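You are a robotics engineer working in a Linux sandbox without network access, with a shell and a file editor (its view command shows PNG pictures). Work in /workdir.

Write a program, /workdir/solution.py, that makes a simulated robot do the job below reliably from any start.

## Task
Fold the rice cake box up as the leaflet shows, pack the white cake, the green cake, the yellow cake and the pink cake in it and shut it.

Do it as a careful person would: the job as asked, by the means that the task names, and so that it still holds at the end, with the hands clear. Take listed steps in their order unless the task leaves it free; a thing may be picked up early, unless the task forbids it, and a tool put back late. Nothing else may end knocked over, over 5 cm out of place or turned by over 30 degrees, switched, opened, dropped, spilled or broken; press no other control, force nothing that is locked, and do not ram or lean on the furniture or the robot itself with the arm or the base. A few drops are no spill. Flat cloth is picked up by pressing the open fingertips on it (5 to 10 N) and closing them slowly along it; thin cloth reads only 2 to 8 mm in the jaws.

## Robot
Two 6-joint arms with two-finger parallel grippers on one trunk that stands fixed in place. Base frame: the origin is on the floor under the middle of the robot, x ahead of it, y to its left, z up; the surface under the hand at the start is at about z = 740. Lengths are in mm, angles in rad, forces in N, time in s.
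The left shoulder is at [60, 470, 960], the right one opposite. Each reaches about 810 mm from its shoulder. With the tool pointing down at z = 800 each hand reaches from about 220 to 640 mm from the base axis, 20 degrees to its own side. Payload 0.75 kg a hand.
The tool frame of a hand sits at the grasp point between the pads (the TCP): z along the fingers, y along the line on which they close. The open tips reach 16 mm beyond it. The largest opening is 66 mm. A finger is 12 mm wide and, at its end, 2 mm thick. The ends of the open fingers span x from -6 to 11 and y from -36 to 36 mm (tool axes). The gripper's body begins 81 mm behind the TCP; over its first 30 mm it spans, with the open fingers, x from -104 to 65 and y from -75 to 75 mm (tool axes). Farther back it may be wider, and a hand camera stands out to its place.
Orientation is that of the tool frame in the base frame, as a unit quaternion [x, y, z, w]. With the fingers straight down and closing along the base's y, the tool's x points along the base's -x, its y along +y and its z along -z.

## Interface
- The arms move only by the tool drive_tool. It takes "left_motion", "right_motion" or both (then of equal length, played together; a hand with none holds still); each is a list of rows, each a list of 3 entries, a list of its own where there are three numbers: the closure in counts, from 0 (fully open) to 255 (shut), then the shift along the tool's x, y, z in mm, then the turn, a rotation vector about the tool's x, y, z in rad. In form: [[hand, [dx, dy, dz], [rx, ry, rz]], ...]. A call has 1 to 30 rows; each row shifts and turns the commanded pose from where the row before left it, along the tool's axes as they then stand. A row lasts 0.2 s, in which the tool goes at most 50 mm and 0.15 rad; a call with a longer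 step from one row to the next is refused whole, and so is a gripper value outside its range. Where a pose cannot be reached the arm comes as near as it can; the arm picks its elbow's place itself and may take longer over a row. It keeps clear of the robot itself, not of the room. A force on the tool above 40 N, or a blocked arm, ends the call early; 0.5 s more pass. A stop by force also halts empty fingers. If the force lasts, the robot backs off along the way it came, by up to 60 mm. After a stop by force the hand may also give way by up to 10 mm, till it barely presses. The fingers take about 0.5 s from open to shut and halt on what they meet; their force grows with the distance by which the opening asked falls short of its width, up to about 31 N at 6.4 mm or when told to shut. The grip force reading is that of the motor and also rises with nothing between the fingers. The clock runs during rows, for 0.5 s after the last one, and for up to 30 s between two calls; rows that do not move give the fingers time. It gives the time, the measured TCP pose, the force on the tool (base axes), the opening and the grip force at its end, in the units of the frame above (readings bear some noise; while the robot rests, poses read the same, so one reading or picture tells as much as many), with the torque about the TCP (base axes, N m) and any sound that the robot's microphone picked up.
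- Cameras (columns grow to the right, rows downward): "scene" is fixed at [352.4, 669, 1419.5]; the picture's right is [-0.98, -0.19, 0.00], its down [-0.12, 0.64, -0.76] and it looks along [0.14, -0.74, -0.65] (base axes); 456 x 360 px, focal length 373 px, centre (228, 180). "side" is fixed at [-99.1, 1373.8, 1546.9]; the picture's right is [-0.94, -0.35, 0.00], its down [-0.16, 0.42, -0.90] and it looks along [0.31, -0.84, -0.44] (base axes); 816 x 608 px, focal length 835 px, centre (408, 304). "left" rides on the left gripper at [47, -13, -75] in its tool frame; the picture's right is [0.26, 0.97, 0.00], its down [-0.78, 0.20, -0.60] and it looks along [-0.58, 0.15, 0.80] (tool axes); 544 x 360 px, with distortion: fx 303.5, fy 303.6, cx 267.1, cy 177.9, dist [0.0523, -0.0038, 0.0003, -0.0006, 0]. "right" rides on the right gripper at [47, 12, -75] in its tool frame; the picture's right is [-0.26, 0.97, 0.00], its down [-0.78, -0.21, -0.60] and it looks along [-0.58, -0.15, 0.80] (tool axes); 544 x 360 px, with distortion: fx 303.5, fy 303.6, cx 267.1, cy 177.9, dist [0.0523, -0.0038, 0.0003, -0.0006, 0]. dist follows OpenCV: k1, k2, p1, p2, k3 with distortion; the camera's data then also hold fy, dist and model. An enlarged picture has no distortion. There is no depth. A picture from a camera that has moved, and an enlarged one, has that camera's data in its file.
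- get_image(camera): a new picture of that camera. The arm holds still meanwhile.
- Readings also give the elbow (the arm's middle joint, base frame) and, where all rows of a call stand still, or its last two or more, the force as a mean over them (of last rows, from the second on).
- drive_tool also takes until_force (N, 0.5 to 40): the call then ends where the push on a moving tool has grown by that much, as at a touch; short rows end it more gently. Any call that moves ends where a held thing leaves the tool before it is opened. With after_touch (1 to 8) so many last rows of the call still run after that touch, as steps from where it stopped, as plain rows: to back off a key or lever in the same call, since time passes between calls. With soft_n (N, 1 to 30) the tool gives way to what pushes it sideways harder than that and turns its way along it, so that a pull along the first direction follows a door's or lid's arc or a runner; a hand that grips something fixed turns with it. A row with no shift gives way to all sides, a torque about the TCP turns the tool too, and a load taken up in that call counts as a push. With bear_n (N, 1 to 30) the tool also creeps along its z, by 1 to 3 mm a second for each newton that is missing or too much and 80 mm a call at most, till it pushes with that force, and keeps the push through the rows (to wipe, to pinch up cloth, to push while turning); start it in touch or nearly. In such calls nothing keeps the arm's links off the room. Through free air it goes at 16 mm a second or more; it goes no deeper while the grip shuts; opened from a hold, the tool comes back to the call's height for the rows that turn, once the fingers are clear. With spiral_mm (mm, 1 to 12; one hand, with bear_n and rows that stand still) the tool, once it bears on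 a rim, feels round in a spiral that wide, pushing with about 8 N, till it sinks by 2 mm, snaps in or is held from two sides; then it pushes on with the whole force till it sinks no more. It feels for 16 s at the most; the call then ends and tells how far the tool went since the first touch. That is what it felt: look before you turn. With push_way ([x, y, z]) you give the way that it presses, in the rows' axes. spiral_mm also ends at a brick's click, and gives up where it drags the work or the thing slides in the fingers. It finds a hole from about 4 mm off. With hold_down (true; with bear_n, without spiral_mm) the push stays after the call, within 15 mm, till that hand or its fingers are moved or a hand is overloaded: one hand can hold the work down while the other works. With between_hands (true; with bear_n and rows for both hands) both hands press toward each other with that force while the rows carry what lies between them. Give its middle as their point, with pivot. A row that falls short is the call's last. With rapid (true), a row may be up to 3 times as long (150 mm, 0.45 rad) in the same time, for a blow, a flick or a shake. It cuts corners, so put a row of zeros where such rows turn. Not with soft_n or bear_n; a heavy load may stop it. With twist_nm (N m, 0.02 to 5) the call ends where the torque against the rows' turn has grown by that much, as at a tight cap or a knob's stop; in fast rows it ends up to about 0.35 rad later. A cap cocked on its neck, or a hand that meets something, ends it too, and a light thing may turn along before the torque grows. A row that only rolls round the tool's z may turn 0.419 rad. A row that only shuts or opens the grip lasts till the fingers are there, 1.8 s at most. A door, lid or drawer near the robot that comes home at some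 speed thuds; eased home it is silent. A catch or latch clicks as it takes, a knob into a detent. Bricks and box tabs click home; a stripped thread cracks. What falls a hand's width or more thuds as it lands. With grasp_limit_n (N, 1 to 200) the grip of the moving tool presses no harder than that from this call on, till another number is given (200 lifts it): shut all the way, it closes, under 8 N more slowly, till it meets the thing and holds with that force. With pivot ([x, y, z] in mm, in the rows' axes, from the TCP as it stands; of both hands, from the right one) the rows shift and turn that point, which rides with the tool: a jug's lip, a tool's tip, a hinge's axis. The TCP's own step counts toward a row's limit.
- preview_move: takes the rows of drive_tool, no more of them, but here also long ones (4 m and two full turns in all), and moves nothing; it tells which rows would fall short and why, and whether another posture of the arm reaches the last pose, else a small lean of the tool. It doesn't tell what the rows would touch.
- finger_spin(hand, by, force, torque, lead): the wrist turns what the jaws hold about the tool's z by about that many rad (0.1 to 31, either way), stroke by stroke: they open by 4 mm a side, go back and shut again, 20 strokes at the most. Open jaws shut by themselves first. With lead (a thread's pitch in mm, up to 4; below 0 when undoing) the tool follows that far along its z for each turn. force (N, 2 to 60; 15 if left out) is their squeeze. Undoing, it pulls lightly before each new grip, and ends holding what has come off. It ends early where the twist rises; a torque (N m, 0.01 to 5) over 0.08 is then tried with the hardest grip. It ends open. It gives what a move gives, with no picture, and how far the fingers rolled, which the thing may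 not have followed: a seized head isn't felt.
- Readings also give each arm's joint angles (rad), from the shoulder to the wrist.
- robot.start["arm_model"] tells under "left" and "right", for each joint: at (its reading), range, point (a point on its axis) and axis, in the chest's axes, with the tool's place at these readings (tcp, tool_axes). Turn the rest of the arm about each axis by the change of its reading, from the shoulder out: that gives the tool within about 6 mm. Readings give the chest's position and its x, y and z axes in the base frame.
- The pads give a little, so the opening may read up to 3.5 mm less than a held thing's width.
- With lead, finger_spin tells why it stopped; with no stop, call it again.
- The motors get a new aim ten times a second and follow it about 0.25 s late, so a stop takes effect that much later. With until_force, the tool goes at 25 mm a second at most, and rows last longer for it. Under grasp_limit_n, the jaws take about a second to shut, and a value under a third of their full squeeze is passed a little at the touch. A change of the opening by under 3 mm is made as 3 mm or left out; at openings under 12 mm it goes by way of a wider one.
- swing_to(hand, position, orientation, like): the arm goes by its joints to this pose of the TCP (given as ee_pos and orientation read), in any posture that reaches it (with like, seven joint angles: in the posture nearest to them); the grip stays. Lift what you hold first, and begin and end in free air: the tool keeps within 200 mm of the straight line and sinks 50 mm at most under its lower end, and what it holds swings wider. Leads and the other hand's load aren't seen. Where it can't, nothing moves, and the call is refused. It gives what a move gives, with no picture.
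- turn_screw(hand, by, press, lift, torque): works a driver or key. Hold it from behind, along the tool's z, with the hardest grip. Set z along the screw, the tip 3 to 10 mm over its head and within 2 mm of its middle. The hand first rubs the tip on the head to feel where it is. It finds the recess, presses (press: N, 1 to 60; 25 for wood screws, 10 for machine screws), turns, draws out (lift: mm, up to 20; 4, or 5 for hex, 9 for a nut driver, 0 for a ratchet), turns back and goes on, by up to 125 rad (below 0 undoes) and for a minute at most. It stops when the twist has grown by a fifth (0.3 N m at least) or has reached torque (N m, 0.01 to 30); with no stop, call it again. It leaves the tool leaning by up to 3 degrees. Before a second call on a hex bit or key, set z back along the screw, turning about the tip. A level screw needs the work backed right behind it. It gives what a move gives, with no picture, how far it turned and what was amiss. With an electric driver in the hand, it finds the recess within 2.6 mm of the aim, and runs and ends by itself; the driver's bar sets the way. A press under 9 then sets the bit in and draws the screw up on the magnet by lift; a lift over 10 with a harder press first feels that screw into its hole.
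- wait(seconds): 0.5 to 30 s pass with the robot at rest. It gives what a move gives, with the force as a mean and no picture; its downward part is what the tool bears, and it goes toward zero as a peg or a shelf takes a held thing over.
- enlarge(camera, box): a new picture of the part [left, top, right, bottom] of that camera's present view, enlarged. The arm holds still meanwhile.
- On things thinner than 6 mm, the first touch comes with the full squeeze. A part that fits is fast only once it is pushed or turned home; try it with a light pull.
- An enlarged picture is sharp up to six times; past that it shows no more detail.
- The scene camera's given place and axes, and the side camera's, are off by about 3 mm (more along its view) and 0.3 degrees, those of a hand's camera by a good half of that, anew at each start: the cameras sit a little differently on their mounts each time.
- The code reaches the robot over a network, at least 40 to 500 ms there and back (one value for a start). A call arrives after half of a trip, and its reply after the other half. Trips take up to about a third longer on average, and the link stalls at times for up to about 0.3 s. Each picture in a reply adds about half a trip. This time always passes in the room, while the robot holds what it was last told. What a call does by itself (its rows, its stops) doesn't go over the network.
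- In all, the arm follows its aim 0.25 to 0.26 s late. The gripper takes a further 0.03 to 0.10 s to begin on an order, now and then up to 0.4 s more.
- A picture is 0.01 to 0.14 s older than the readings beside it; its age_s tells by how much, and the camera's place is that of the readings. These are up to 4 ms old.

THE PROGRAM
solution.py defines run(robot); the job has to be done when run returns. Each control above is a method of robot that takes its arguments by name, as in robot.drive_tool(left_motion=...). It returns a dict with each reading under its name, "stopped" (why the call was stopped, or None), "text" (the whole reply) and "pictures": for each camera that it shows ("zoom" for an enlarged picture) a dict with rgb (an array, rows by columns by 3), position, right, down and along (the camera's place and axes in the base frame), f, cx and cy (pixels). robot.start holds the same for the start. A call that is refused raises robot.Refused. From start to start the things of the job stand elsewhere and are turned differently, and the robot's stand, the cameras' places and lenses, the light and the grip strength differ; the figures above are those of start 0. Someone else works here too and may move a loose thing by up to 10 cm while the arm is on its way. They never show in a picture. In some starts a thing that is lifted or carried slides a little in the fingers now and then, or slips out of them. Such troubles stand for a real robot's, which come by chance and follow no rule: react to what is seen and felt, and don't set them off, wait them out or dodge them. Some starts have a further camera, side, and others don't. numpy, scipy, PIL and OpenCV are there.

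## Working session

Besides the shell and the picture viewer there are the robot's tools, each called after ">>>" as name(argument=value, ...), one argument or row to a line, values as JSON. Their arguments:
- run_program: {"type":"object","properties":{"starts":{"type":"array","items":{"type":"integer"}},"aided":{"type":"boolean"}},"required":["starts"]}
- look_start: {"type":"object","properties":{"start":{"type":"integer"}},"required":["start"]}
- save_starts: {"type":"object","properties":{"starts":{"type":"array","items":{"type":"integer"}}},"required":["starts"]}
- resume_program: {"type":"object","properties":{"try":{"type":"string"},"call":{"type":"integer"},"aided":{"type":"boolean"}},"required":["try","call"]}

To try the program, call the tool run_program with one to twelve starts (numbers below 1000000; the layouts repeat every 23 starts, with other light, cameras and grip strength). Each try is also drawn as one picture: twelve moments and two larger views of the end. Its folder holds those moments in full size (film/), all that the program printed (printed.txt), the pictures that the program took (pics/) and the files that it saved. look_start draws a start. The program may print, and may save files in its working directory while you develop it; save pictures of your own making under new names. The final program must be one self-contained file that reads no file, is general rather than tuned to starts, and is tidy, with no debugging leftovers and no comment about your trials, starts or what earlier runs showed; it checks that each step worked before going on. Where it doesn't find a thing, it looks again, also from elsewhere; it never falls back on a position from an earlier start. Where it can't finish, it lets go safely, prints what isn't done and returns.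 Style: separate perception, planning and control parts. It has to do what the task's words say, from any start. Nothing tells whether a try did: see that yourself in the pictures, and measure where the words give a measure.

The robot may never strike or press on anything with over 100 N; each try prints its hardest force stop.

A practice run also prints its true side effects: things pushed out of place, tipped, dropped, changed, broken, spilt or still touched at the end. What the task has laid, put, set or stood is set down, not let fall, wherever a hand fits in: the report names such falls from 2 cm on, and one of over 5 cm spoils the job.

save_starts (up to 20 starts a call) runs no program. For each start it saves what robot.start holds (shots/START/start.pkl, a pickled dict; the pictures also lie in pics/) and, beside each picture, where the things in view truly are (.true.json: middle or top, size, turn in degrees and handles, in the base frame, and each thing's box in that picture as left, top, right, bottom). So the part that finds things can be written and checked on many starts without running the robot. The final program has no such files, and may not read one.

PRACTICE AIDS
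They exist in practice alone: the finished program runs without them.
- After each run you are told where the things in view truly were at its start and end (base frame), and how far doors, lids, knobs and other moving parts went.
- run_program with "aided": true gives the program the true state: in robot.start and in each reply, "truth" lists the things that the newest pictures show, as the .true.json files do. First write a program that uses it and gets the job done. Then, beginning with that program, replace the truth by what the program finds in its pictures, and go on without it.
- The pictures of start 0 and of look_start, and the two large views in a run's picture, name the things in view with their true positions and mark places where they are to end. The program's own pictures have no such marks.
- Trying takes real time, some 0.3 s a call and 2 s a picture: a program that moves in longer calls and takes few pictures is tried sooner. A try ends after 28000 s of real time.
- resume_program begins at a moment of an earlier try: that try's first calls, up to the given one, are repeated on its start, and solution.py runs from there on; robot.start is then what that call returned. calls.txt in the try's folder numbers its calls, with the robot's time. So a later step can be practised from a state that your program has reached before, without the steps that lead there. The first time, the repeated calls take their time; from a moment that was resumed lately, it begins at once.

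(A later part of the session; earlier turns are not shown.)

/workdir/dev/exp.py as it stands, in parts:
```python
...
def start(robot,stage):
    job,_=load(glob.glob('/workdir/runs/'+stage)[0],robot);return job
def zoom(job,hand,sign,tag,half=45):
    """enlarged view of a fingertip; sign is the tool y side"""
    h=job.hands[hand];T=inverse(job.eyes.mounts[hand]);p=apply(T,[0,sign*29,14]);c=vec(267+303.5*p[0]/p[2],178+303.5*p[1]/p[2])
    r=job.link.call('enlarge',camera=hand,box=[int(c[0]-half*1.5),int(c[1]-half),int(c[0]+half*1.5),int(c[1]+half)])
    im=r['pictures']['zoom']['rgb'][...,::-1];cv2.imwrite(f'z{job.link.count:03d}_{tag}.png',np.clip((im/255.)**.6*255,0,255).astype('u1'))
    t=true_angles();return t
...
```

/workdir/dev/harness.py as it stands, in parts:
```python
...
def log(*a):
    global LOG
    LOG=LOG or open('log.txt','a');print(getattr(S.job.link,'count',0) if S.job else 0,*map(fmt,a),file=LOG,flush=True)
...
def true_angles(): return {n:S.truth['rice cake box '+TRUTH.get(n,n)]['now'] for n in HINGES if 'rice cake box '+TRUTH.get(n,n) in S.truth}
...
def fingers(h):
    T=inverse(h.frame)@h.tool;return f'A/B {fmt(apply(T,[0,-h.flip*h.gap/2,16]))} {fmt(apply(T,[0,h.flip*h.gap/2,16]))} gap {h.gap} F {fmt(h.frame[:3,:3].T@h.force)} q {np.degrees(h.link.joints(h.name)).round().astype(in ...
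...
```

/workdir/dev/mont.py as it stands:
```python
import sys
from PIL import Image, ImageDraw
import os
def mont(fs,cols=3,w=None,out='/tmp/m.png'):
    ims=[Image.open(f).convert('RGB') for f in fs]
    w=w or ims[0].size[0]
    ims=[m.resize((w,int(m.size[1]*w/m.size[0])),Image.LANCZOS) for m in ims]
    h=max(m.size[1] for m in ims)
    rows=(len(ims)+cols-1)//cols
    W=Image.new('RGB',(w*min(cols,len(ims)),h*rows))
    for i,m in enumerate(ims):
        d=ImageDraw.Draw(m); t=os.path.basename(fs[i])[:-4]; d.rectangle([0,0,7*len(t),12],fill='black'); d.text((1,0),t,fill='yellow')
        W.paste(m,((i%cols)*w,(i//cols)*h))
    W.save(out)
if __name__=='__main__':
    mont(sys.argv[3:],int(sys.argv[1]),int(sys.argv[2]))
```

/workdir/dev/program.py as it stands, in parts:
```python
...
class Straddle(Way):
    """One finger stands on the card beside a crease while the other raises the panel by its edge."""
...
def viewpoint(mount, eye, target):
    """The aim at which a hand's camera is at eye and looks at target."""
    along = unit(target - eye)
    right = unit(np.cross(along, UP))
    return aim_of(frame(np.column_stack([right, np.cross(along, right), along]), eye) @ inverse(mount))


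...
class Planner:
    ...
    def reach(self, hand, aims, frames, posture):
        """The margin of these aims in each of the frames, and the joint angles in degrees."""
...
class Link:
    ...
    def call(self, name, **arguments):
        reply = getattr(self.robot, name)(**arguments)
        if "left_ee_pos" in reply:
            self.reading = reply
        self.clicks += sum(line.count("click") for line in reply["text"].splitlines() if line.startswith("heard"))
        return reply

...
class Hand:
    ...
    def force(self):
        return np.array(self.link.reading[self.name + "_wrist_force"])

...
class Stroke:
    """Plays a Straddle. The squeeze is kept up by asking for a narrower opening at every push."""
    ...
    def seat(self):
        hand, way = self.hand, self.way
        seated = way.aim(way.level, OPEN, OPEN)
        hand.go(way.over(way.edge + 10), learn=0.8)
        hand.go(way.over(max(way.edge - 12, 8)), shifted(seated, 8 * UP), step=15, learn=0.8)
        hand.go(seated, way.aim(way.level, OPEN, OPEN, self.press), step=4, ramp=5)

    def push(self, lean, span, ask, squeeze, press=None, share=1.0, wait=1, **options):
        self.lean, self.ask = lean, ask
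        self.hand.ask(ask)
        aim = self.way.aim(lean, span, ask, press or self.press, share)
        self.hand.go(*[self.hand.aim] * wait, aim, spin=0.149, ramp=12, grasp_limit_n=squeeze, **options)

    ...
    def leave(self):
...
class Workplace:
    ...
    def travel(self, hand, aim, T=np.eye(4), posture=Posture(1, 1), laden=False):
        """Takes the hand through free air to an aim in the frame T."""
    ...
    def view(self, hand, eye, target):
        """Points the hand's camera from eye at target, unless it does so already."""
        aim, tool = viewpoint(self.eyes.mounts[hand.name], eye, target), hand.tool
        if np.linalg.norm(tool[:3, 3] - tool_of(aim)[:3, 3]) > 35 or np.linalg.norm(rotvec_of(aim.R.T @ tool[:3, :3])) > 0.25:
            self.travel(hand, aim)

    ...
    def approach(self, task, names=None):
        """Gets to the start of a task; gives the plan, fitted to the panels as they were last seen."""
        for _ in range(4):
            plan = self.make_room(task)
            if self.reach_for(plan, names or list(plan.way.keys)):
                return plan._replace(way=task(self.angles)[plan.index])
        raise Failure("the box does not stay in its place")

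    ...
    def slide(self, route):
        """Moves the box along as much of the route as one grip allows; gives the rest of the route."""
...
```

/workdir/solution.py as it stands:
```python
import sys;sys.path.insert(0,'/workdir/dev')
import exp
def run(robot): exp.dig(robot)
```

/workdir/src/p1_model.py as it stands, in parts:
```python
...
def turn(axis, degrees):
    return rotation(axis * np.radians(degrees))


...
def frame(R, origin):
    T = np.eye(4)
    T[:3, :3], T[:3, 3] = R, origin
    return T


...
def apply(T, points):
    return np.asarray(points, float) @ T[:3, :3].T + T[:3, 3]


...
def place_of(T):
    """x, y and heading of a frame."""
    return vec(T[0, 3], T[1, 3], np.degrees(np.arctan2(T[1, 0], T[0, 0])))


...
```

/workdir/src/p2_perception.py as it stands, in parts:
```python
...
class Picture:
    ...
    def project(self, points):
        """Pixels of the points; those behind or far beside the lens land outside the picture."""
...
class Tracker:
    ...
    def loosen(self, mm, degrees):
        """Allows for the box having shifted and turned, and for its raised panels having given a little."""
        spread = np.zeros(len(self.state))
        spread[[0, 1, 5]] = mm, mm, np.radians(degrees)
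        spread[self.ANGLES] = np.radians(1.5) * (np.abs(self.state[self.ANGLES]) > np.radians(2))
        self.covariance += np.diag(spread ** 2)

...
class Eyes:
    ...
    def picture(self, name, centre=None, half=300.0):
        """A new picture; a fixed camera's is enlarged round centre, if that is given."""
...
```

View /tmp/m.png

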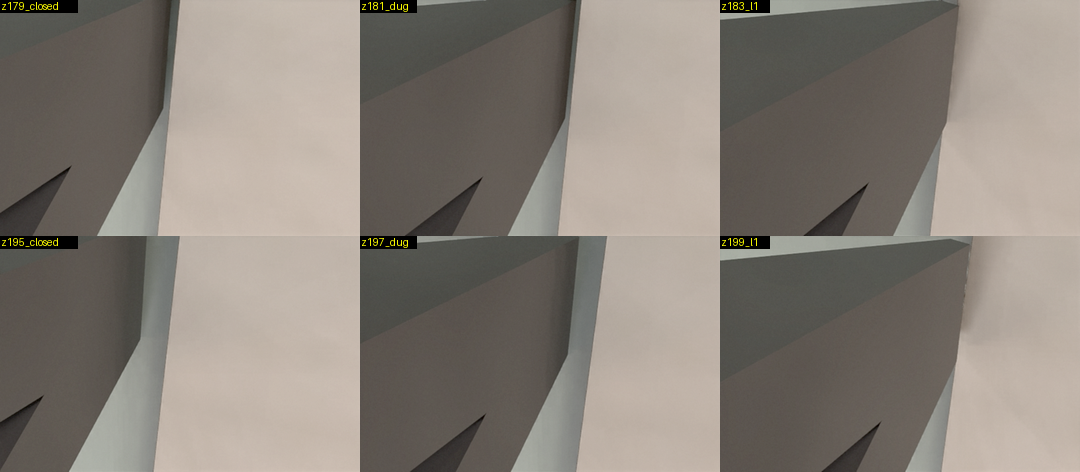

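```bash
cd /workdir; cat >> dev/exp.py <<'E'
def trial3(job,name,S0,S1,leans,want=30,pics=False):
    plan=job.approach(partial(Straddle.ways,name));way=plan.way;hand=job.hands[next(iter(way.keys))];s=Stroke(hand,way);s.press=21;s.seat()
    span=way.span;s.ask=span-5
    for n,l in enumerate((-4,-3,-2.2,-1.5)):
        s.push(l,span+1,s.ask-3.3,S0,wait=0,hold=2 if n else 4,steady=True)
        if hand.gap<span+.3: break
    for i,l in enumerate(leans):
        g=hand.gap;s.push(l,g-.2,s.ask-3.3,S1[i] if np.ndim(S1) else S1,wait=0);s.press+=np.clip(want-hand.force[2],-8,8)
        s.trace[-1]+=f'({s.press:.0f})'
        if pics: zoom(job,hand.name,hand.flip,f'B{l}',50);zoom(job,hand.name,-hand.flip,f'A{l}',50)
        if hand.gap<g-4: break
    log('TRIAL',name,S0,S1,want,' '.join(s.trace));s.leave();job.tracker.loosen(5,2);job.see([{name:(a,7)} for a in(0,10,20)])
def hard(robot):
    job=start(robot,'054_start0/stage02*');name='right side'
    trial3(job,name,9,(9,9,12,14,14,14,14),(-1,1,3,6,9,11,12),pics=True)
    trial3(job,name,9,(9,9,14,18,18,18,18),(-1,1,3,6,9,11,12),want=33)
    trial3(job,name,9,(9,9,12,12,12,12,12,12,12,12),(-1,1,3,6,9,12,15,18,22,26))
E
sed -i 's/exp.dig/exp.hard/' solution.py
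```

```text
(no output)
```

>>> resume_program(
  try="054_start0",
  call=171,
  aided=false,
)

```text
start 0: the program ran to its end; ended at 339 s after 63 calls; force stops 0; side effects: none; picture: runs/058_start0/film.png
truly, at the start (base frame, mm): rice cake box middle [314.0, 114.0, 741.0], turned -113.0 degrees; white cake middle [425.0, -285.0, 767.0], turned 56.0 degrees; rice cake box inside top [315.0, 113.0, 743.0], turned -113.0 degrees; green cake middle [476.0, -204.0, 767.0], turned 64.0 degrees; yellow cake middle [344.0, -234.0, 767.0], turned 52.0 degrees; pink cake middle [395.0, -153.0, 767.0], turned 60.0 degrees; rice cake box back wall middle [412.0, 72.0, 741.0], turned to -0.0 degrees (shut 90.0, open 0.0); rice cake box right side middle [270.0, 12.0, 741.0], turned to 0.0 degrees (shut 90.0, open 0.0); rice cake box right back ear middle [367.0, -30.0, 741.0], turned to 0.0 degrees (shut 90.0, open 0.0); cake board middle [410.0, -219.0, 746.0], turned 58.0 degrees; rice cake box left side middle [357.0, 216.0, 741.0], turned to 0.0 degrees (shut 90.0, open 0.0); rice cake box front wall middle [216.0, 156.0, 741.0], turned to -0.0 degrees (shut 90.0, open 0.0); rice cake box left back ear middle [455.0, 174.0, 741.0], turned to 0.0 degrees (shut 90.0, open 0.0); rice cake box lid middle [504.0, 32.0, 741.0], turned to 0.0 degrees (shut 90.0, open 0.0); rice cake box right front ear middle [171.0, 54.0, 741.0], turned to -0.0 degrees (shut 90.0, open 0.0); rice cake box right lid wing middle [468.0, -62.0, 741.0], turned to 0.0 degrees (shut 90.0, open 0.0)
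truly, at the end (base frame, mm): rice cake box middle [328.0, 94.0, 741.0], turned -110.0 degrees; white cake middle [425.0, -287.0, 767.0], turned 56.0 degrees; rice cake box inside top [330.0, 93.0, 743.0], turned -110.0 degrees; green cake middle [476.0, -205.0, 767.0], turned 64.0 degrees; yellow cake middle [344.0, -236.0, 767.0], turned 52.0 degrees; pink cake middle [395.0, -154.0, 767.0], turned 60.0 degrees; rice cake box right side middle [291.0, -11.0, 742.0], turned to 0.1 degrees (shut 90.0, open 0.0); rice cake box right back ear middle [391.0, -46.0, 742.0], turned to 0.3 degrees (shut 90.0, open 0.0); rice cake box right front ear middle [190.0, 25.0, 742.0], turned to 0.3 degrees (shut 90.0, open 0.0); rice cake box back wall middle [428.0, 58.0, 742.0], turned to 0.0 degrees (shut 90.0, open 0.0); rice cake box front wall middle [228.0, 130.0, 742.0], turned to 0.1 degrees (shut 90.0, open 0.0); rice cake box wall top middle [202.0, 139.0, 742.0], turned to -0.1 degrees (shut 90.0, open 0.0); rice cake box left side middle [358.0, 178.0, 766.0], turned to 84.9 degrees (shut 90.0, open 0.0); rice cake box inner wall middle [176.0, 148.0, 742.0], turned to -0.0 degrees (shut 90.0, open 0.0); rice cake box right lid wing middle [493.0, -72.0, 742.0], turned to 0.1 degrees (shut 90.0, open 0.0); rice cake box left back ear middle [459.0, 146.0, 766.0], turned to -7.6 degrees (shut 90.0, open 0.0)
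truly, parts that move: rice cake box back wall turns from 90 (shut) to 0 (open) degrees: -0 at the start, -0 to 0.2 on the way, 0 at the end; rice cake box right side turns from 90 (shut) to 0 (open) degrees: 0 at the start, 0 to 14.7 on the way, 0.1 at the end; rice cake box right back ear turns from 90 (shut) to 0 (open) degrees: 0 at the start, -0.1 to 0.4 on the way, 0.3 at the end; rice cake box left side turns from 90 (shut) to 0 (open) degrees: 0 at the start, 0 to 85.2 on the way, 84.9 at the end; rice cake box front wall turns from 90 (shut) to 0 (open) degrees: -0 at the start, -0 to 0.3 on the way, 0.1 at the end; rice cake box left back ear turns from 90 (shut) to 0 (open) degrees: 0 at the start, -7.6 to 0 on the way, -7.6 at the end; rice cake box lid turns from 90 (shut) to 0 (open) degrees: 0 at the start, 0 to 0 on the way, 0 at the end; rice cake box right front ear turns from 90 (shut) to 0 (open) degrees: -0 at the start, -0 to 0.3 on the way, 0.3 at the end
```

```bash
cd /workdir; grep -E "TRIAL|seated|dug|STOP" runs/058_start0/log.txt | cut -c1-250;python dev/mont.py 4 290 $(ls runs/058_start0/z*.png | tail -8)
```

```text
177 seated 0 d=11 A/B [-2.8 -77 0.7] [-2.0 -141 -1.9] gap 64.4 F [1.9 0.6 20.9] q [66, 55, 61, -4, 68, 46]
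196 TRIAL right side 9 (9, 9, 12, 14, 14, 14, 14) 30 -4:58/7/21 -1:58/7/13(29) 1:58/7/19(37) 3:58/12/29(38) 6:57/15/28(40) 9:57/15/30(40) 11:31/0/35(35)
205 seated -0 d=11 A/B [2.3 -77 1.3] [2.6 -142 -1.5] gap 65.0 F [-3.7 7.5 24.2] q [65, 55, 61, -5, 68, 45]
214 TRIAL right side 9 (9, 9, 14, 18, 18, 18, 18) 33 -4:62/6/25 -3:58/9/23 -1:58/9/13(29) 1:58/8/20(37) 3:58/12/28(42) 6:57/18/32(43) 9:57/17/33(44) 11:57/17/33(43) 12:25/0/39(37)
223 seated 0 d=11 A/B [-2.5 -78 1.1] [-1.2 -142 -1.8] gap 63.7 F [-4.1 6.9 25.8] q [65, 54, 63, -4, 68, 45]
231 TRIAL right side 9 (9, 9, 12, 12, 12, 12, 12, 12, 12, 12) 30 -4:61/5/22 -3:57/9/26 -1:57/8/15(29) 1:57/8/22(37) 3:57/12/29(38) 6:57/12/29(38) 9:56/11/28(40) 12:28/0/36(35)
```

View /tmp/m.png

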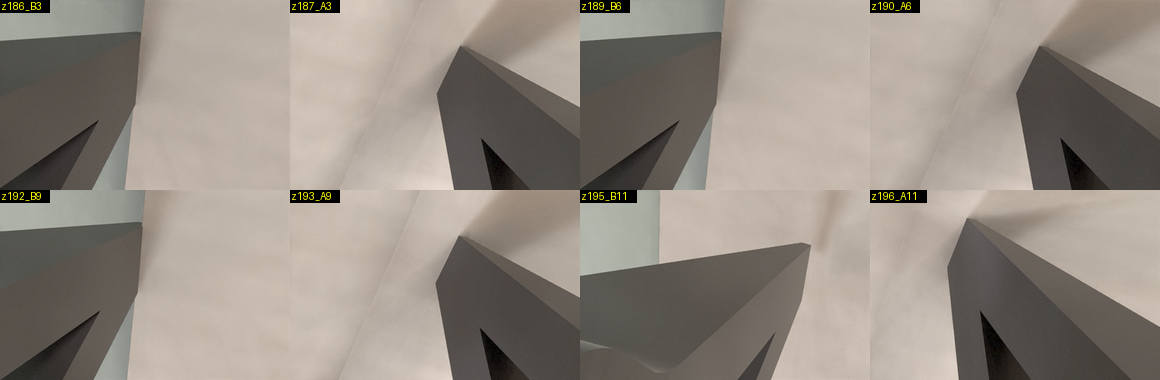

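```bash
cd /workdir; cat >> dev/exp.py <<'E'
def side_zoom(job,point,tag,half=14):
    pic=job.side_pic;c=pic.project(point)
    r=job.link.call('enlarge',camera='right',box=[int(c[0]-half*1.5),int(c[1]-half),int(c[0]+half*1.5),int(c[1]+half)])
    im=r['pictures']['zoom']['rgb'][...,::-1];cv2.imwrite(f'z{job.link.count:03d}_{tag}.png',np.clip((im/255.)**.6*255,0,255).astype('u1'))
    return true_angles()
def watch(robot):
    job=start(robot,'054_start0/stage02*');name='right side'
    plan=job.approach(partial(Straddle.ways,name));way=plan.way;hand=job.hands['left'];s=Stroke(hand,way);s.seat()
    tgt=apply(job.tracker.box,(0,-136,6));job.view(job.hands['right'],apply(job.tracker.box,(130,-320,135)),tgt)
    job.side_pic=job.eyes.picture('right');cv2.imwrite('whole.png',job.side_pic.rgb[...,::-1])
    span=way.span;s.ask=span-5
    for n,l in enumerate((-4,-3,-2.2,-1.5)):
        s.push(l,span+1,s.ask-3.3,11,wait=0,hold=2 if n else 4,steady=True)
        if hand.gap<span+.3: break
    t=side_zoom(job,tgt,'shut',22)
    for l in(-1,2,5,7,8.5,10,11.5,13):
        s.push(l,hand.gap-.2,s.ask-3.3,13,wait=0);s.press+=np.clip(25-hand.force[2],-8,8);t=side_zoom(job,tgt,f'l{l}',22);log(l,fingers(hand),hand.squeeze,t[name])
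        if hand.gap<52: break
    s.leave()
E
sed -i 's/exp.hard/exp.watch/' solution.py
```

```text
(no output)
```

>>> resume_program(
  try="054_start0",
  call=171,
  aided=true,
)

```text
start 0: the program crashed; ended at 287 s after 7 calls; force stops 1, the hardest at 40 N; side effects: cake box is still touched; cake board is still touched; picture: runs/059_start0/film.png
truly, at the start (base frame, mm): rice cake box middle [314.0, 114.0, 741.0], turned -113.0 degrees; white cake middle [425.0, -285.0, 767.0], turned 56.0 degrees; rice cake box inside top [315.0, 113.0, 743.0], turned -113.0 degrees; green cake middle [476.0, -204.0, 767.0], turned 64.0 degrees; yellow cake middle [344.0, -234.0, 767.0], turned 52.0 degrees; pink cake middle [395.0, -153.0, 767.0], turned 60.0 degrees; rice cake box back wall middle [412.0, 72.0, 741.0], turned to -0.0 degrees (shut 90.0, open 0.0); rice cake box right side middle [270.0, 12.0, 741.0], turned to 0.0 degrees (shut 90.0, open 0.0); rice cake box right back ear middle [367.0, -30.0, 741.0], turned to 0.0 degrees (shut 90.0, open 0.0); cake board middle [410.0, -219.0, 746.0], turned 58.0 degrees; rice cake box left side middle [357.0, 216.0, 741.0], turned to 0.0 degrees (shut 90.0, open 0.0); rice cake box front wall middle [216.0, 156.0, 741.0], turned to -0.0 degrees (shut 90.0, open 0.0); rice cake box left back ear middle [455.0, 174.0, 741.0], turned to 0.0 degrees (shut 90.0, open 0.0); rice cake box lid middle [504.0, 32.0, 741.0], turned to 0.0 degrees (shut 90.0, open 0.0); rice cake box right front ear middle [171.0, 54.0, 741.0], turned to -0.0 degrees (shut 90.0, open 0.0); rice cake box right lid wing middle [468.0, -62.0, 741.0], turned to 0.0 degrees (shut 90.0, open 0.0)
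truly, at the end (base frame, mm): rice cake box middle [327.0, 87.0, 741.0], turned -108.0 degrees; white cake middle [435.0, -290.0, 767.0], turned 53.0 degrees; rice cake box inside top [329.0, 86.0, 743.0], turned -108.0 degrees; green cake middle [476.0, -205.0, 767.0], turned 64.0 degrees; yellow cake middle [344.0, -236.0, 767.0], turned 52.0 degrees; pink cake middle [395.0, -154.0, 767.0], turned 60.0 degrees; rice cake box right side middle [293.0, -19.0, 742.0], turned to 0.4 degrees (shut 90.0, open 0.0); rice cake box right front ear middle [191.0, 15.0, 742.0], turned to 0.3 degrees (shut 90.0, open 0.0); rice cake box right back ear middle [393.0, -52.0, 742.0], turned to 0.3 degrees (shut 90.0, open 0.0); rice cake box front wall middle [226.0, 120.0, 742.0], turned to 0.3 degrees (shut 90.0, open 0.0); rice cake box back wall middle [428.0, 53.0, 742.0], turned to 0.1 degrees (shut 90.0, open 0.0); cake board middle [410.0, -221.0, 746.0], turned 58.0 degrees; rice cake box wall top middle [200.0, 129.0, 742.0], turned to -0.1 degrees (shut 90.0, open 0.0); rice cake box inner wall middle [174.0, 137.0, 742.0], turned to -0.0 degrees (shut 90.0, open 0.0); rice cake box left side middle [355.0, 171.0, 766.0], turned to 85.2 degrees (shut 90.0, open 0.0); rice cake box right lid wing middle [496.0, -75.0, 742.0], turned to 0.1 degrees (shut 90.0, open 0.0)
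truly, parts that move: rice cake box back wall turns from 90 (shut) to 0 (open) degrees: -0 at the start, -0 to 0.1 on the way, 0.1 at the end; rice cake box right side turns from 90 (shut) to 0 (open) degrees: 0 at the start, 0 to 0.4 on the way, 0.4 at the end; rice cake box right back ear turns from 90 (shut) to 0 (open) degrees: 0 at the start, 0 to 0.4 on the way, 0.3 at the end; rice cake box left side turns from 90 (shut) to 0 (open) degrees: 0 at the start, 0 to 85.2 on the way, 85.2 at the end; rice cake box front wall turns from 90 (shut) to 0 (open) degrees: -0 at the start, -0 to 0.3 on the way, 0.3 at the end; rice cake box left back ear turns from 90 (shut) to 0 (open) degrees: 0 at the start, -7.6 to 0 on the way, -7.6 at the end; rice cake box lid turns from 90 (shut) to 0 (open) degrees: 0 at the start, 0 to 0 on the way, 0 at the end; rice cake box right front ear turns from 90 (shut) to 0 (open) degrees: -0 at the start, -0 to 0.3 on the way, 0.3 at the end
Traceback (most recent call last):
  File "solution.py", line 3, in run
    def run(robot): exp.watch(robot)
                    ~~~~~~~~~^^^^^^^
  File "/workdir/dev/exp.py", line 80, in watch
    tgt=apply(job.tracker.box,(0,-136,6));job.view(job.hands['right'],apply(job.tracker.box,(130,-320,135)),tgt)
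                                          ~~~~~~~~^^^^^^^^^^^^^^^^^^^^^^^^^^^^^^^^^^^^^^^^^^^^^^^^^^^^^^^^^^^^^^
  File "/workdir/dev/program.py", line 1593, in view
    self.travel(hand, aim)
    ~~~~~~~~~~~^^^^^^^^^^^
  File "/workdir/dev/program.py", line 1576, in travel
    self.pass_to(hand, goal, aim.gap, laden)
    ~~~~~~~~~~~~^^^^^^^^^^^^^^^^^^^^^^^^^^^^
  File "/workdir/dev/program.py", line 1587, in pass_to
    hand.go(*[hand.in_work(tool, gap) for tool in tools], step=45, spin=0.14, ramp=10, learn=0.6, laden=laden)
    ~~~~~~~^^^^^^^^^^^^^^^^^^^^^^^^^^^^^^^^^^^^^^^^^^^^^^^^^^^^^^^^^^^^^^^^^^^^^^^^^^^^^^^^^^^^^^^^^^^^^^^^^^^
  File "/workdir/dev/program.py", line 1400, in go
    drive({self: aims}, **options)
    ~~~~~^^^^^^^^^^^^^^^^^^^^^^^^^
  File "/workdir/dev/program.py", line 1462, in drive
    raise Stopped(stop)
program.Stopped: stopped in row 16 (right hand): the force on the tool passed its limit at 40 N (the readings are from after the stop); the commanded pose is now the measured one
```

```bash
cd /workdir; cut -c1-200 runs/059_start0/log.txt | tail -10;python dev/mont.py 3 420 $(ls runs/059_start0/z*.png | tail -9)
```

```text
171 reach Straddle m=22 l-1+1
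174 look lr 220/290 [326 82 -18.5] err[-1.0 -5.0 -0.0] sL=87(85) feL=-8 beL=-8(-8)
177 seated 0 d=11 A/B [-1.6 -75 0.8] [-1.1 -140 -1.9] gap 64.4 F [6.2 -2.4 23.8] q [65, 55, 61, -5, 68, 46]
178 STOP stopped in row 16 (right hand): the force on the tool passed its limit at 40 N (the readings are from after the stop); the commanded pose is now the m [[-1.0, 0.0, 2.0], [-2.0, -1.0, 5.0]]ls: cannot access 'runs/059_start0/z*.png': No such file or directory
Traceback (most recent call last):
  File "/workdir/dev/mont.py", line 16, in <module>
    mont(sys.argv[3:],int(sys.argv[1]),int(sys.argv[2]))
    ~~~~^^^^^^^^^^^^^^^^^^^^^^^^^^^^^^^^^^^^^^^^^^^^^^^^
  File "/workdir/dev/mont.py", line 8, in mont
    h=max(m.size[1] for m in ims)
ValueError: max() iterable argument is empty
```

View /tmp/m.png

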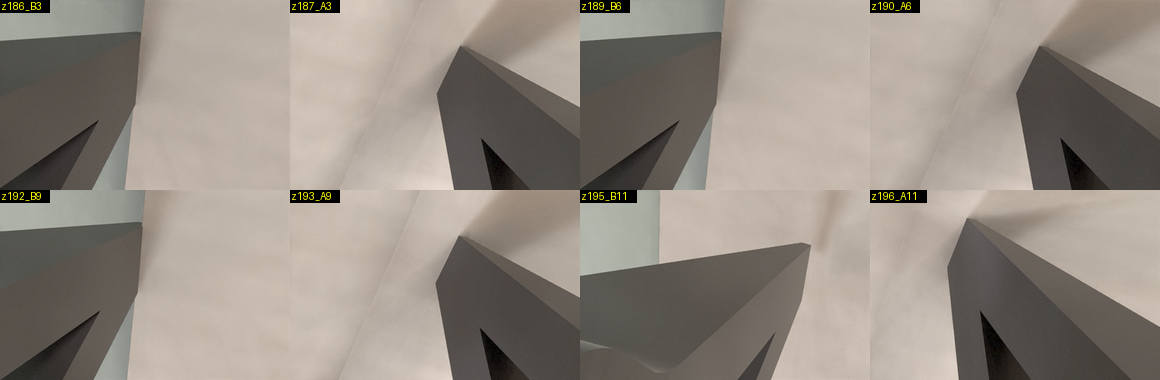

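```bash
cd /workdir; python - <<'E'
import re
s=open('dev/exp.py').read()
s=s.replace("job.view(job.hands['right'],apply(job.tracker.box,(130,-320,135)),tgt)","aim=viewpoint(turn4@job.eyes.mounts['right'] if 0 else job.eyes.mounts['right']@turn4,apply(job.tracker.box,(90,-330,180)),tgt);m=job.planner.reach('right',[aim],np.eye(4)[None],Posture(1,1));log('margin',m[0],m[1],aim.tip);assert m[0][0]>5;job.travel(job.hands['right'],aim)")
s=s.replace("def watch(robot):","turn4=frame(turn(UP,180),(0,0,0))\ndef watch(robot):")
s=s.replace("im=r['pictures']['zoom']['rgb'][...,::-1];cv2.imwrite(f'z{job.link.count:03d}_{tag}.png',np.clip((im/255.)**.6*255,0,255).astype('u1'))\n    return true_angles()","im=r['pictures']['zoom']['rgb'][::-1,::-1,::-1];cv2.imwrite(f'z{job.link.count:03d}_{tag}.png',np.clip((im/255.)**.6*255,0,255).astype('u1'))\n    return true_angles()")
open('dev/exp.py','w').write(s)
E
cd dev; python - <<'E'
from exp import *
job=start(None,'054_start0/stage02*')
tgt=apply(job.tracker.box,(0,-136,6))
for e in((90,-330,180),(60,-330,200),(20,-330,200),(130,-300,200)):
  aim=viewpoint(job.eyes.mounts['right']@turn4,apply(job.tracker.box,e),tgt);print(job.planner.reach('right',[aim],np.eye(4)[None],Posture(1,1)),aim.tip)
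E
```

```text
(array([13.87335587]), array([[[ 42.91533401,   8.96542775, 120.98443662,  18.91884235,
          40.74154205, -78.32429864]]])) [ 298.61625457 -189.19866079  844.22191647]
(array([22.]), array([[[ 48.5393423 ,   6.15553719, 120.52616816,  10.5481975 ,
          44.23871741, -58.76287625]]])) [ 279.4999936  -185.49739242  858.84012562]
(array([22.]), array([[[ 54.52149619,   4.90729133, 122.37664514,   6.54860586,
          42.98127061, -38.93524564]]])) [ 253.80082196 -175.94252905  857.55336432]
(array([22.]), array([[[ 41.2606358 ,  13.82709875, 109.30519964,  14.1660374 ,
          51.63832208, -88.67985098]]])) [ 331.58065601 -181.97019306  859.83739611]
```

```bash
cd /workdir; sed -i 's/(90,-330,180)),tgt);m=/(60,-335,195)),tgt);m=/' dev/exp.py
```

```text
(no output)
```

>>> resume_program(
  try="054_start0",
  call=171,
  aided=true,
)

```text
start 0: the program ran to its end; ended at 305 s after 26 calls; force stops 0; side effects: none; picture: runs/060_start0/film.png
truly, at the start (base frame, mm): rice cake box middle [314.0, 114.0, 741.0], turned -113.0 degrees; white cake middle [425.0, -285.0, 767.0], turned 56.0 degrees; rice cake box inside top [315.0, 113.0, 743.0], turned -113.0 degrees; green cake middle [476.0, -204.0, 767.0], turned 64.0 degrees; yellow cake middle [344.0, -234.0, 767.0], turned 52.0 degrees; pink cake middle [395.0, -153.0, 767.0], turned 60.0 degrees; rice cake box back wall middle [412.0, 72.0, 741.0], turned to -0.0 degrees (shut 90.0, open 0.0); rice cake box right side middle [270.0, 12.0, 741.0], turned to 0.0 degrees (shut 90.0, open 0.0); rice cake box right back ear middle [367.0, -30.0, 741.0], turned to 0.0 degrees (shut 90.0, open 0.0); cake board middle [410.0, -219.0, 746.0], turned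 58.0 degrees; rice cake box left side middle [357.0, 216.0, 741.0], turned to 0.0 degrees (shut 90.0, open 0.0); rice cake box front wall middle [216.0, 156.0, 741.0], turned to -0.0 degrees (shut 90.0, open 0.0); rice cake box left back ear middle [455.0, 174.0, 741.0], turned to 0.0 degrees (shut 90.0, open 0.0); rice cake box lid middle [504.0, 32.0, 741.0], turned to 0.0 degrees (shut 90.0, open 0.0); rice cake box right front ear middle [171.0, 54.0, 741.0], turned to -0.0 degrees (shut 90.0, open 0.0); rice cake box right lid wing middle [468.0, -62.0, 741.0], turned to 0.0 degrees (shut 90.0, open 0.0)
truly, at the end (base frame, mm): rice cake box middle [329.0, 91.0, 741.0], turned -108.0 degrees; white cake middle [425.0, -287.0, 767.0], turned 56.0 degrees; rice cake box inside top [331.0, 90.0, 743.0], turned -108.0 degrees; green cake middle [476.0, -206.0, 767.0], turned 64.0 degrees; yellow cake middle [344.0, -236.0, 767.0], turned 52.0 degrees; pink cake middle [395.0, -155.0, 767.0], turned 60.0 degrees; rice cake box right side middle [294.0, -15.0, 742.0], turned to 0.1 degrees (shut 90.0, open 0.0); rice cake box right back ear middle [394.0, -48.0, 742.0], turned to 0.3 degrees (shut 90.0, open 0.0); rice cake box right front ear middle [192.0, 19.0, 742.0], turned to 0.3 degrees (shut 90.0, open 0.0); cake board middle [410.0, -221.0, 746.0], turned 58.0 degrees; rice cake box back wall middle [430.0, 57.0, 742.0], turned to 0.0 degrees (shut 90.0, open 0.0); rice cake box front wall middle [228.0, 124.0, 742.0], turned to 0.1 degrees (shut 90.0, open 0.0); rice cake box wall top middle [202.0, 133.0, 742.0], turned to -0.1 degrees (shut 90.0, open 0.0); rice cake box left side middle [357.0, 175.0, 766.0], turned to 85.0 degrees (shut 90.0, open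 0.0); rice cake box inner wall middle [176.0, 142.0, 742.0], turned to -0.0 degrees (shut 90.0, open 0.0); rice cake box right lid wing middle [497.0, -72.0, 742.0], turned to 0.1 degrees (shut 90.0, open 0.0)
truly, parts that move: rice cake box back wall turns from 90 (shut) to 0 (open) degrees: -0 at the start, -0 to 0.1 on the way, 0 at the end; rice cake box right side turns from 90 (shut) to 0 (open) degrees: 0 at the start, 0 to 13.3 on the way, 0.1 at the end; rice cake box right back ear turns from 90 (shut) to 0 (open) degrees: 0 at the start, -0.1 to 0.4 on the way, 0.3 at the end; rice cake box left side turns from 90 (shut) to 0 (open) degrees: 0 at the start, 0 to 85.2 on the way, 85 at the end; rice cake box front wall turns from 90 (shut) to 0 (open) degrees: -0 at the start, -0 to 0.3 on the way, 0.1 at the end; rice cake box left back ear turns from 90 (shut) to 0 (open) degrees: 0 at the start, -7.6 to 0 on the way, -7.6 at the end; rice cake box lid turns from 90 (shut) to 0 (open) degrees: 0 at the start, 0 to 0 on the way, 0 at the end; rice cake box right front ear turns from 90 (shut) to 0 (open) degrees: -0 at the start, -0 to 0.3 on the way, 0.3 at the end
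```

```bash
cd /workdir; cut -c1-200 runs/060_start0/log.txt | tail -10;python dev/mont.py 3 420 $(ls runs/060_start0/z*.png | tail -9)
```

```text
174 look lr 219/290 [326 82 -18.5] err[-1.0 -5.0 -0.0] sL=86(85) feL=-8 beL=-8(-8)
177 seated 0 d=11 A/B [-1.9 -76 1.3] [-1.0 -140 -1.3] gap 64.4 F [4.9 -2.4 23.0] q [65, 55, 61, -4, 68, 46]
177 margin [20.5] [48 5.6 122 12.3 42 -60] [279 -188 855]
184 -1 A/B [-2.2 -77 1.4] [-1.2 -135 1.4] gap 58.7 F [5.7 -6.7 15.2] q [65, 53, 65, -3, 65, 45] 10.7 3.7
186 2 A/B [-2.1 -76 0.8] [-1.2 -135 4.0] gap 58.7 F [6.1 -4.5 22.8] q [64, 51, 68, 0, 62, 42] 10.8 7.4
188 5 A/B [-2.8 -76 0.7] [-2.0 -134 6.4] gap 58.4 F [5.8 -5.7 24.7] q [63, 50, 71, 2, 58, 40] 11.7 10.5
190 7 A/B [-2.6 -76 1.4] [-1.8 -134 8.7] gap 58.4 F [5.9 -7.4 22.9] q [63, 49, 73, 4, 56, 39] 11.2 12.2
192 8.5 A/B [-2.3 -76 1.3] [-1.8 -133 9.8] gap 58.4 F [7.0 -9.7 24.8] q [62, 48, 74, 5, 55, 37] 11.1 13.3
194 10 A/B [-2.4 -76 1.5] [-3.0 -131 10.8] gap 55.4 F [4.2 -5.9 27.3] q [62, 47, 76, 6, 53, 35] 0.1 0.1
196 11.5 A/B [-2.6 -76 1.1] [-2.9 -106 6.1] gap 30.4 F [1.6 -0.5 27.7] q [61, 46, 78, 6, 52, 34] 0.0 0.1
```

View /tmp/m.png

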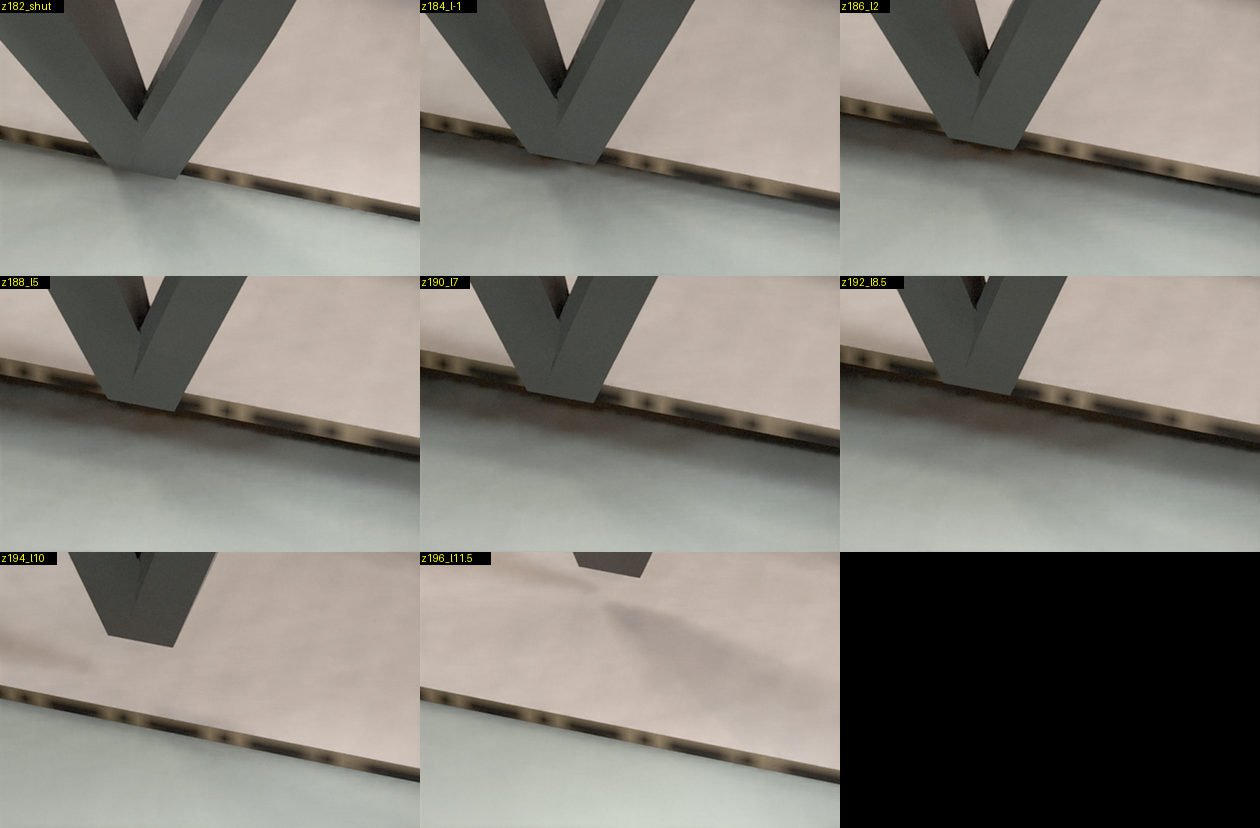

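```bash
cd /workdir; cat >> dev/exp.py <<'E'
def watch2(robot):
    job=start(robot,'054_start0/stage02*');name='right side'
    plan=job.approach(partial(Straddle.ways,name));way=plan.way;hand=job.hands['left'];s=Stroke(hand,way);s.seat()
    tgt=apply(job.tracker.box,(0,-136,6));aim=viewpoint(job.eyes.mounts['right']@turn4,apply(job.tracker.box,(60,-335,195)),tgt);job.travel(job.hands['right'],aim)
    job.side_pic=job.eyes.picture('right')
    span=way.span;s.ask=span-5
    for n,l in enumerate((-4,-3,-2.2,-1.5)):
        s.push(l,span+1,s.ask-3.3,11,wait=0,hold=2 if n else 4,steady=True)
        if hand.gap<span+.3: break
    t=side_zoom(job,tgt,'shut',12)
    def shot(tag): t=side_zoom(job,tgt,tag,12);log(tag,fingers(hand),hand.squeeze,t[name],job.link.reading['time_s'])
    s.push(0,hand.gap-.2,s.ask-3.3,13,wait=0);s.press+=8
    s.push(5,hand.gap-.2,s.ask-3.3,13,wait=0);shot('l5')
    for i in range(3): job.link.call('wait',seconds=4);shot(f'wait{i}')
    s.push(-1,hand.gap,s.ask-3.3,13,wait=0);shot('back')
    s.push(5,hand.gap,s.ask-3.3,13,wait=0);shot('l5b')
    s.push(-1,hand.gap,s.ask-3.3,13,wait=0);shot('back2')
    s.push(5,hand.gap,s.ask-3.3,13,wait=0);shot('l5c')
    s.leave()
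E
sed -i 's/exp.watch/exp.watch2/' solution.py
```

```text
(no output)
```

>>> resume_program(
  try="054_start0",
  call=171,
  aided=true,
)

```text
start 0: the program ran to its end; ended at 318 s after 29 calls; force stops 0; side effects: none; picture: runs/061_start0/film.png
truly, at the start (base frame, mm): rice cake box middle [314.0, 114.0, 741.0], turned -113.0 degrees; white cake middle [425.0, -285.0, 767.0], turned 56.0 degrees; rice cake box inside top [315.0, 113.0, 743.0], turned -113.0 degrees; green cake middle [476.0, -204.0, 767.0], turned 64.0 degrees; yellow cake middle [344.0, -234.0, 767.0], turned 52.0 degrees; pink cake middle [395.0, -153.0, 767.0], turned 60.0 degrees; rice cake box back wall middle [412.0, 72.0, 741.0], turned to -0.0 degrees (shut 90.0, open 0.0); rice cake box right side middle [270.0, 12.0, 741.0], turned to 0.0 degrees (shut 90.0, open 0.0); rice cake box right back ear middle [367.0, -30.0, 741.0], turned to 0.0 degrees (shut 90.0, open 0.0); cake board middle [410.0, -219.0, 746.0], turned 58.0 degrees; rice cake box left side middle [357.0, 216.0, 741.0], turned to 0.0 degrees (shut 90.0, open 0.0); rice cake box front wall middle [216.0, 156.0, 741.0], turned to -0.0 degrees (shut 90.0, open 0.0); rice cake box left back ear middle [455.0, 174.0, 741.0], turned to 0.0 degrees (shut 90.0, open 0.0); rice cake box lid middle [504.0, 32.0, 741.0], turned to 0.0 degrees (shut 90.0, open 0.0); rice cake box right front ear middle [171.0, 54.0, 741.0], turned to -0.0 degrees (shut 90.0, open 0.0); rice cake box right lid wing middle [468.0, -62.0, 741.0], turned to 0.0 degrees (shut 90.0, open 0.0)
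truly, at the end (base frame, mm): rice cake box middle [328.0, 92.0, 741.0], turned -109.0 degrees; white cake middle [425.0, -287.0, 767.0], turned 56.0 degrees; rice cake box inside top [330.0, 91.0, 743.0], turned -109.0 degrees; green cake middle [476.0, -205.0, 767.0], turned 64.0 degrees; yellow cake middle [344.0, -236.0, 767.0], turned 52.0 degrees; pink cake middle [395.0, -154.0, 767.0], turned 60.0 degrees; rice cake box right side middle [292.0, -13.0, 742.0], turned to 0.1 degrees (shut 90.0, open 0.0); rice cake box right back ear middle [393.0, -47.0, 742.0], turned to 0.5 degrees (shut 90.0, open 0.0); rice cake box right front ear middle [191.0, 21.0, 742.0], turned to 0.3 degrees (shut 90.0, open 0.0); rice cake box back wall middle [429.0, 57.0, 742.0], turned to 0.0 degrees (shut 90.0, open 0.0); cake board middle [410.0, -221.0, 746.0], turned 58.0 degrees; rice cake box front wall middle [228.0, 126.0, 742.0], turned to 0.1 degrees (shut 90.0, open 0.0); rice cake box wall top middle [202.0, 135.0, 742.0], turned to -0.1 degrees (shut 90.0, open 0.0); rice cake box left side middle [357.0, 176.0, 766.0], turned to 85.0 degrees (shut 90.0, open 0.0); rice cake box inner wall middle [176.0, 144.0, 742.0], turned to -0.0 degrees (shut 90.0, open 0.0); rice cake box right lid wing middle [495.0, -72.0, 742.0], turned to 0.1 degrees (shut 90.0, open 0.0)
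truly, parts that move: rice cake box back wall turns from 90 (shut) to 0 (open) degrees: -0 at the start, -0 to 0.1 on the way, 0 at the end; rice cake box right side turns from 90 (shut) to 0 (open) degrees: 0 at the start, 0 to 10.9 on the way, 0.1 at the end; rice cake box right back ear turns from 90 (shut) to 0 (open) degrees: 0 at the start, -0.1 to 0.5 on the way, 0.5 at the end; rice cake box left side turns from 90 (shut) to 0 (open) degrees: 0 at the start, 0 to 85.2 on the way, 85 at the end; rice cake box front wall turns from 90 (shut) to 0 (open) degrees: -0 at the start, -0 to 0.3 on the way, 0.1 at the end; rice cake box left back ear turns from 90 (shut) to 0 (open) degrees: 0 at the start, -7.6 to 0 on the way, -7.6 at the end; rice cake box lid turns from 90 (shut) to 0 (open) degrees: 0 at the start, 0 to 0 on the way, 0 at the end; rice cake box right front ear turns from 90 (shut) to 0 (open) degrees: -0 at the start, -0 to 0.3 on the way, 0.3 at the end
```

```bash
cd /workdir; cut -c1-200 runs/061_start0/log.txt | tail -8;python dev/mont.py 3 360 $(ls runs/061_start0/z*.png | tail -9)
```

```text
185 l5 A/B [-1.9 -76 1.3] [-1.0 -134 7.1] gap 57.8 F [5.7 -5.4 23.4] q [63, 50, 70, 3, 59, 40] 10.4 10.5 296.6
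187 wait0 A/B [-2.7 -76 1.6] [-1.9 -134 7.7] gap 57.8 F [5.5 -6.3 24.0] q [63, 49, 71, 3, 58, 40] 11.6 10.9 301.5
189 wait1 A/B [-2.7 -77 1.3] [-1.8 -134 7.4] gap 57.4 F [3.9 -5.3 22.7] q [63, 49, 71, 3, 58, 40] 12.5 10.9 306.3
191 wait2 A/B [-2.4 -77 1.3] [-1.5 -134 7.5] gap 57.4 F [4.7 -4.9 22.4] q [63, 49, 71, 3, 58, 40] 11.0 10.9 311.2
193 back A/B [-2.9 -77 0.4] [-2.1 -134 0.3] gap 57.8 F [-5.2 6.0 29.3] q [65, 53, 64, -2, 66, 44] 12.8 3.1 312.3
195 l5b A/B [-2.4 -77 1.6] [-1.6 -134 7.1] gap 57.4 F [4.2 -4.4 24.4] q [63, 50, 70, 2, 59, 40] 11.4 10.0 313.4
197 back2 A/B [-2.2 -77 0.8] [-1.4 -135 1.0] gap 57.8 F [-3.6 5.5 28.8] q [65, 53, 65, -2, 65, 44] 12.3 3.4 314.4
199 l5c A/B [-2.4 -77 1.3] [-1.6 -134 6.9] gap 57.4 F [4.4 -5.4 24.3] q [63, 50, 70, 2, 59, 40] 11.5 10.0 315.5
```

View /tmp/m.png

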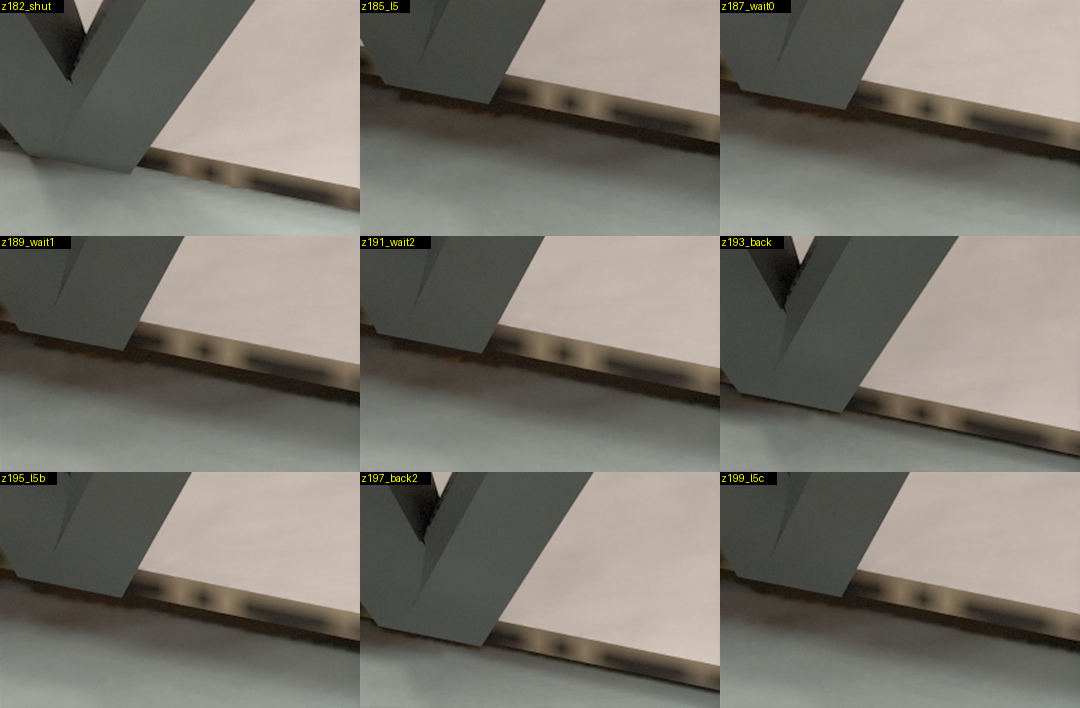

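```bash
cd /workdir; cat >> dev/exp.py <<'E'
def moved(robot):
    job=start(robot,'054_start0/stage02*');name='right side'
    r=job.link.call('enlarge',camera='side',box=[380,220,640,410]);cv2.imwrite('zside.png',r['pictures']['zoom']['rgb'][...,::-1])
    p=place_of(job.tracker.box);job.slide(np.linspace(p,p+(65,70,0),6))
    trial3(job,name,9,(9,9,12,12,12,12,12,12,12,12),(-1,1,3,6,9,12,15,18,22,26),want=25)
E
sed -i 's/exp.watch2/exp.moved/' solution.py
```

```text
(no output)
```

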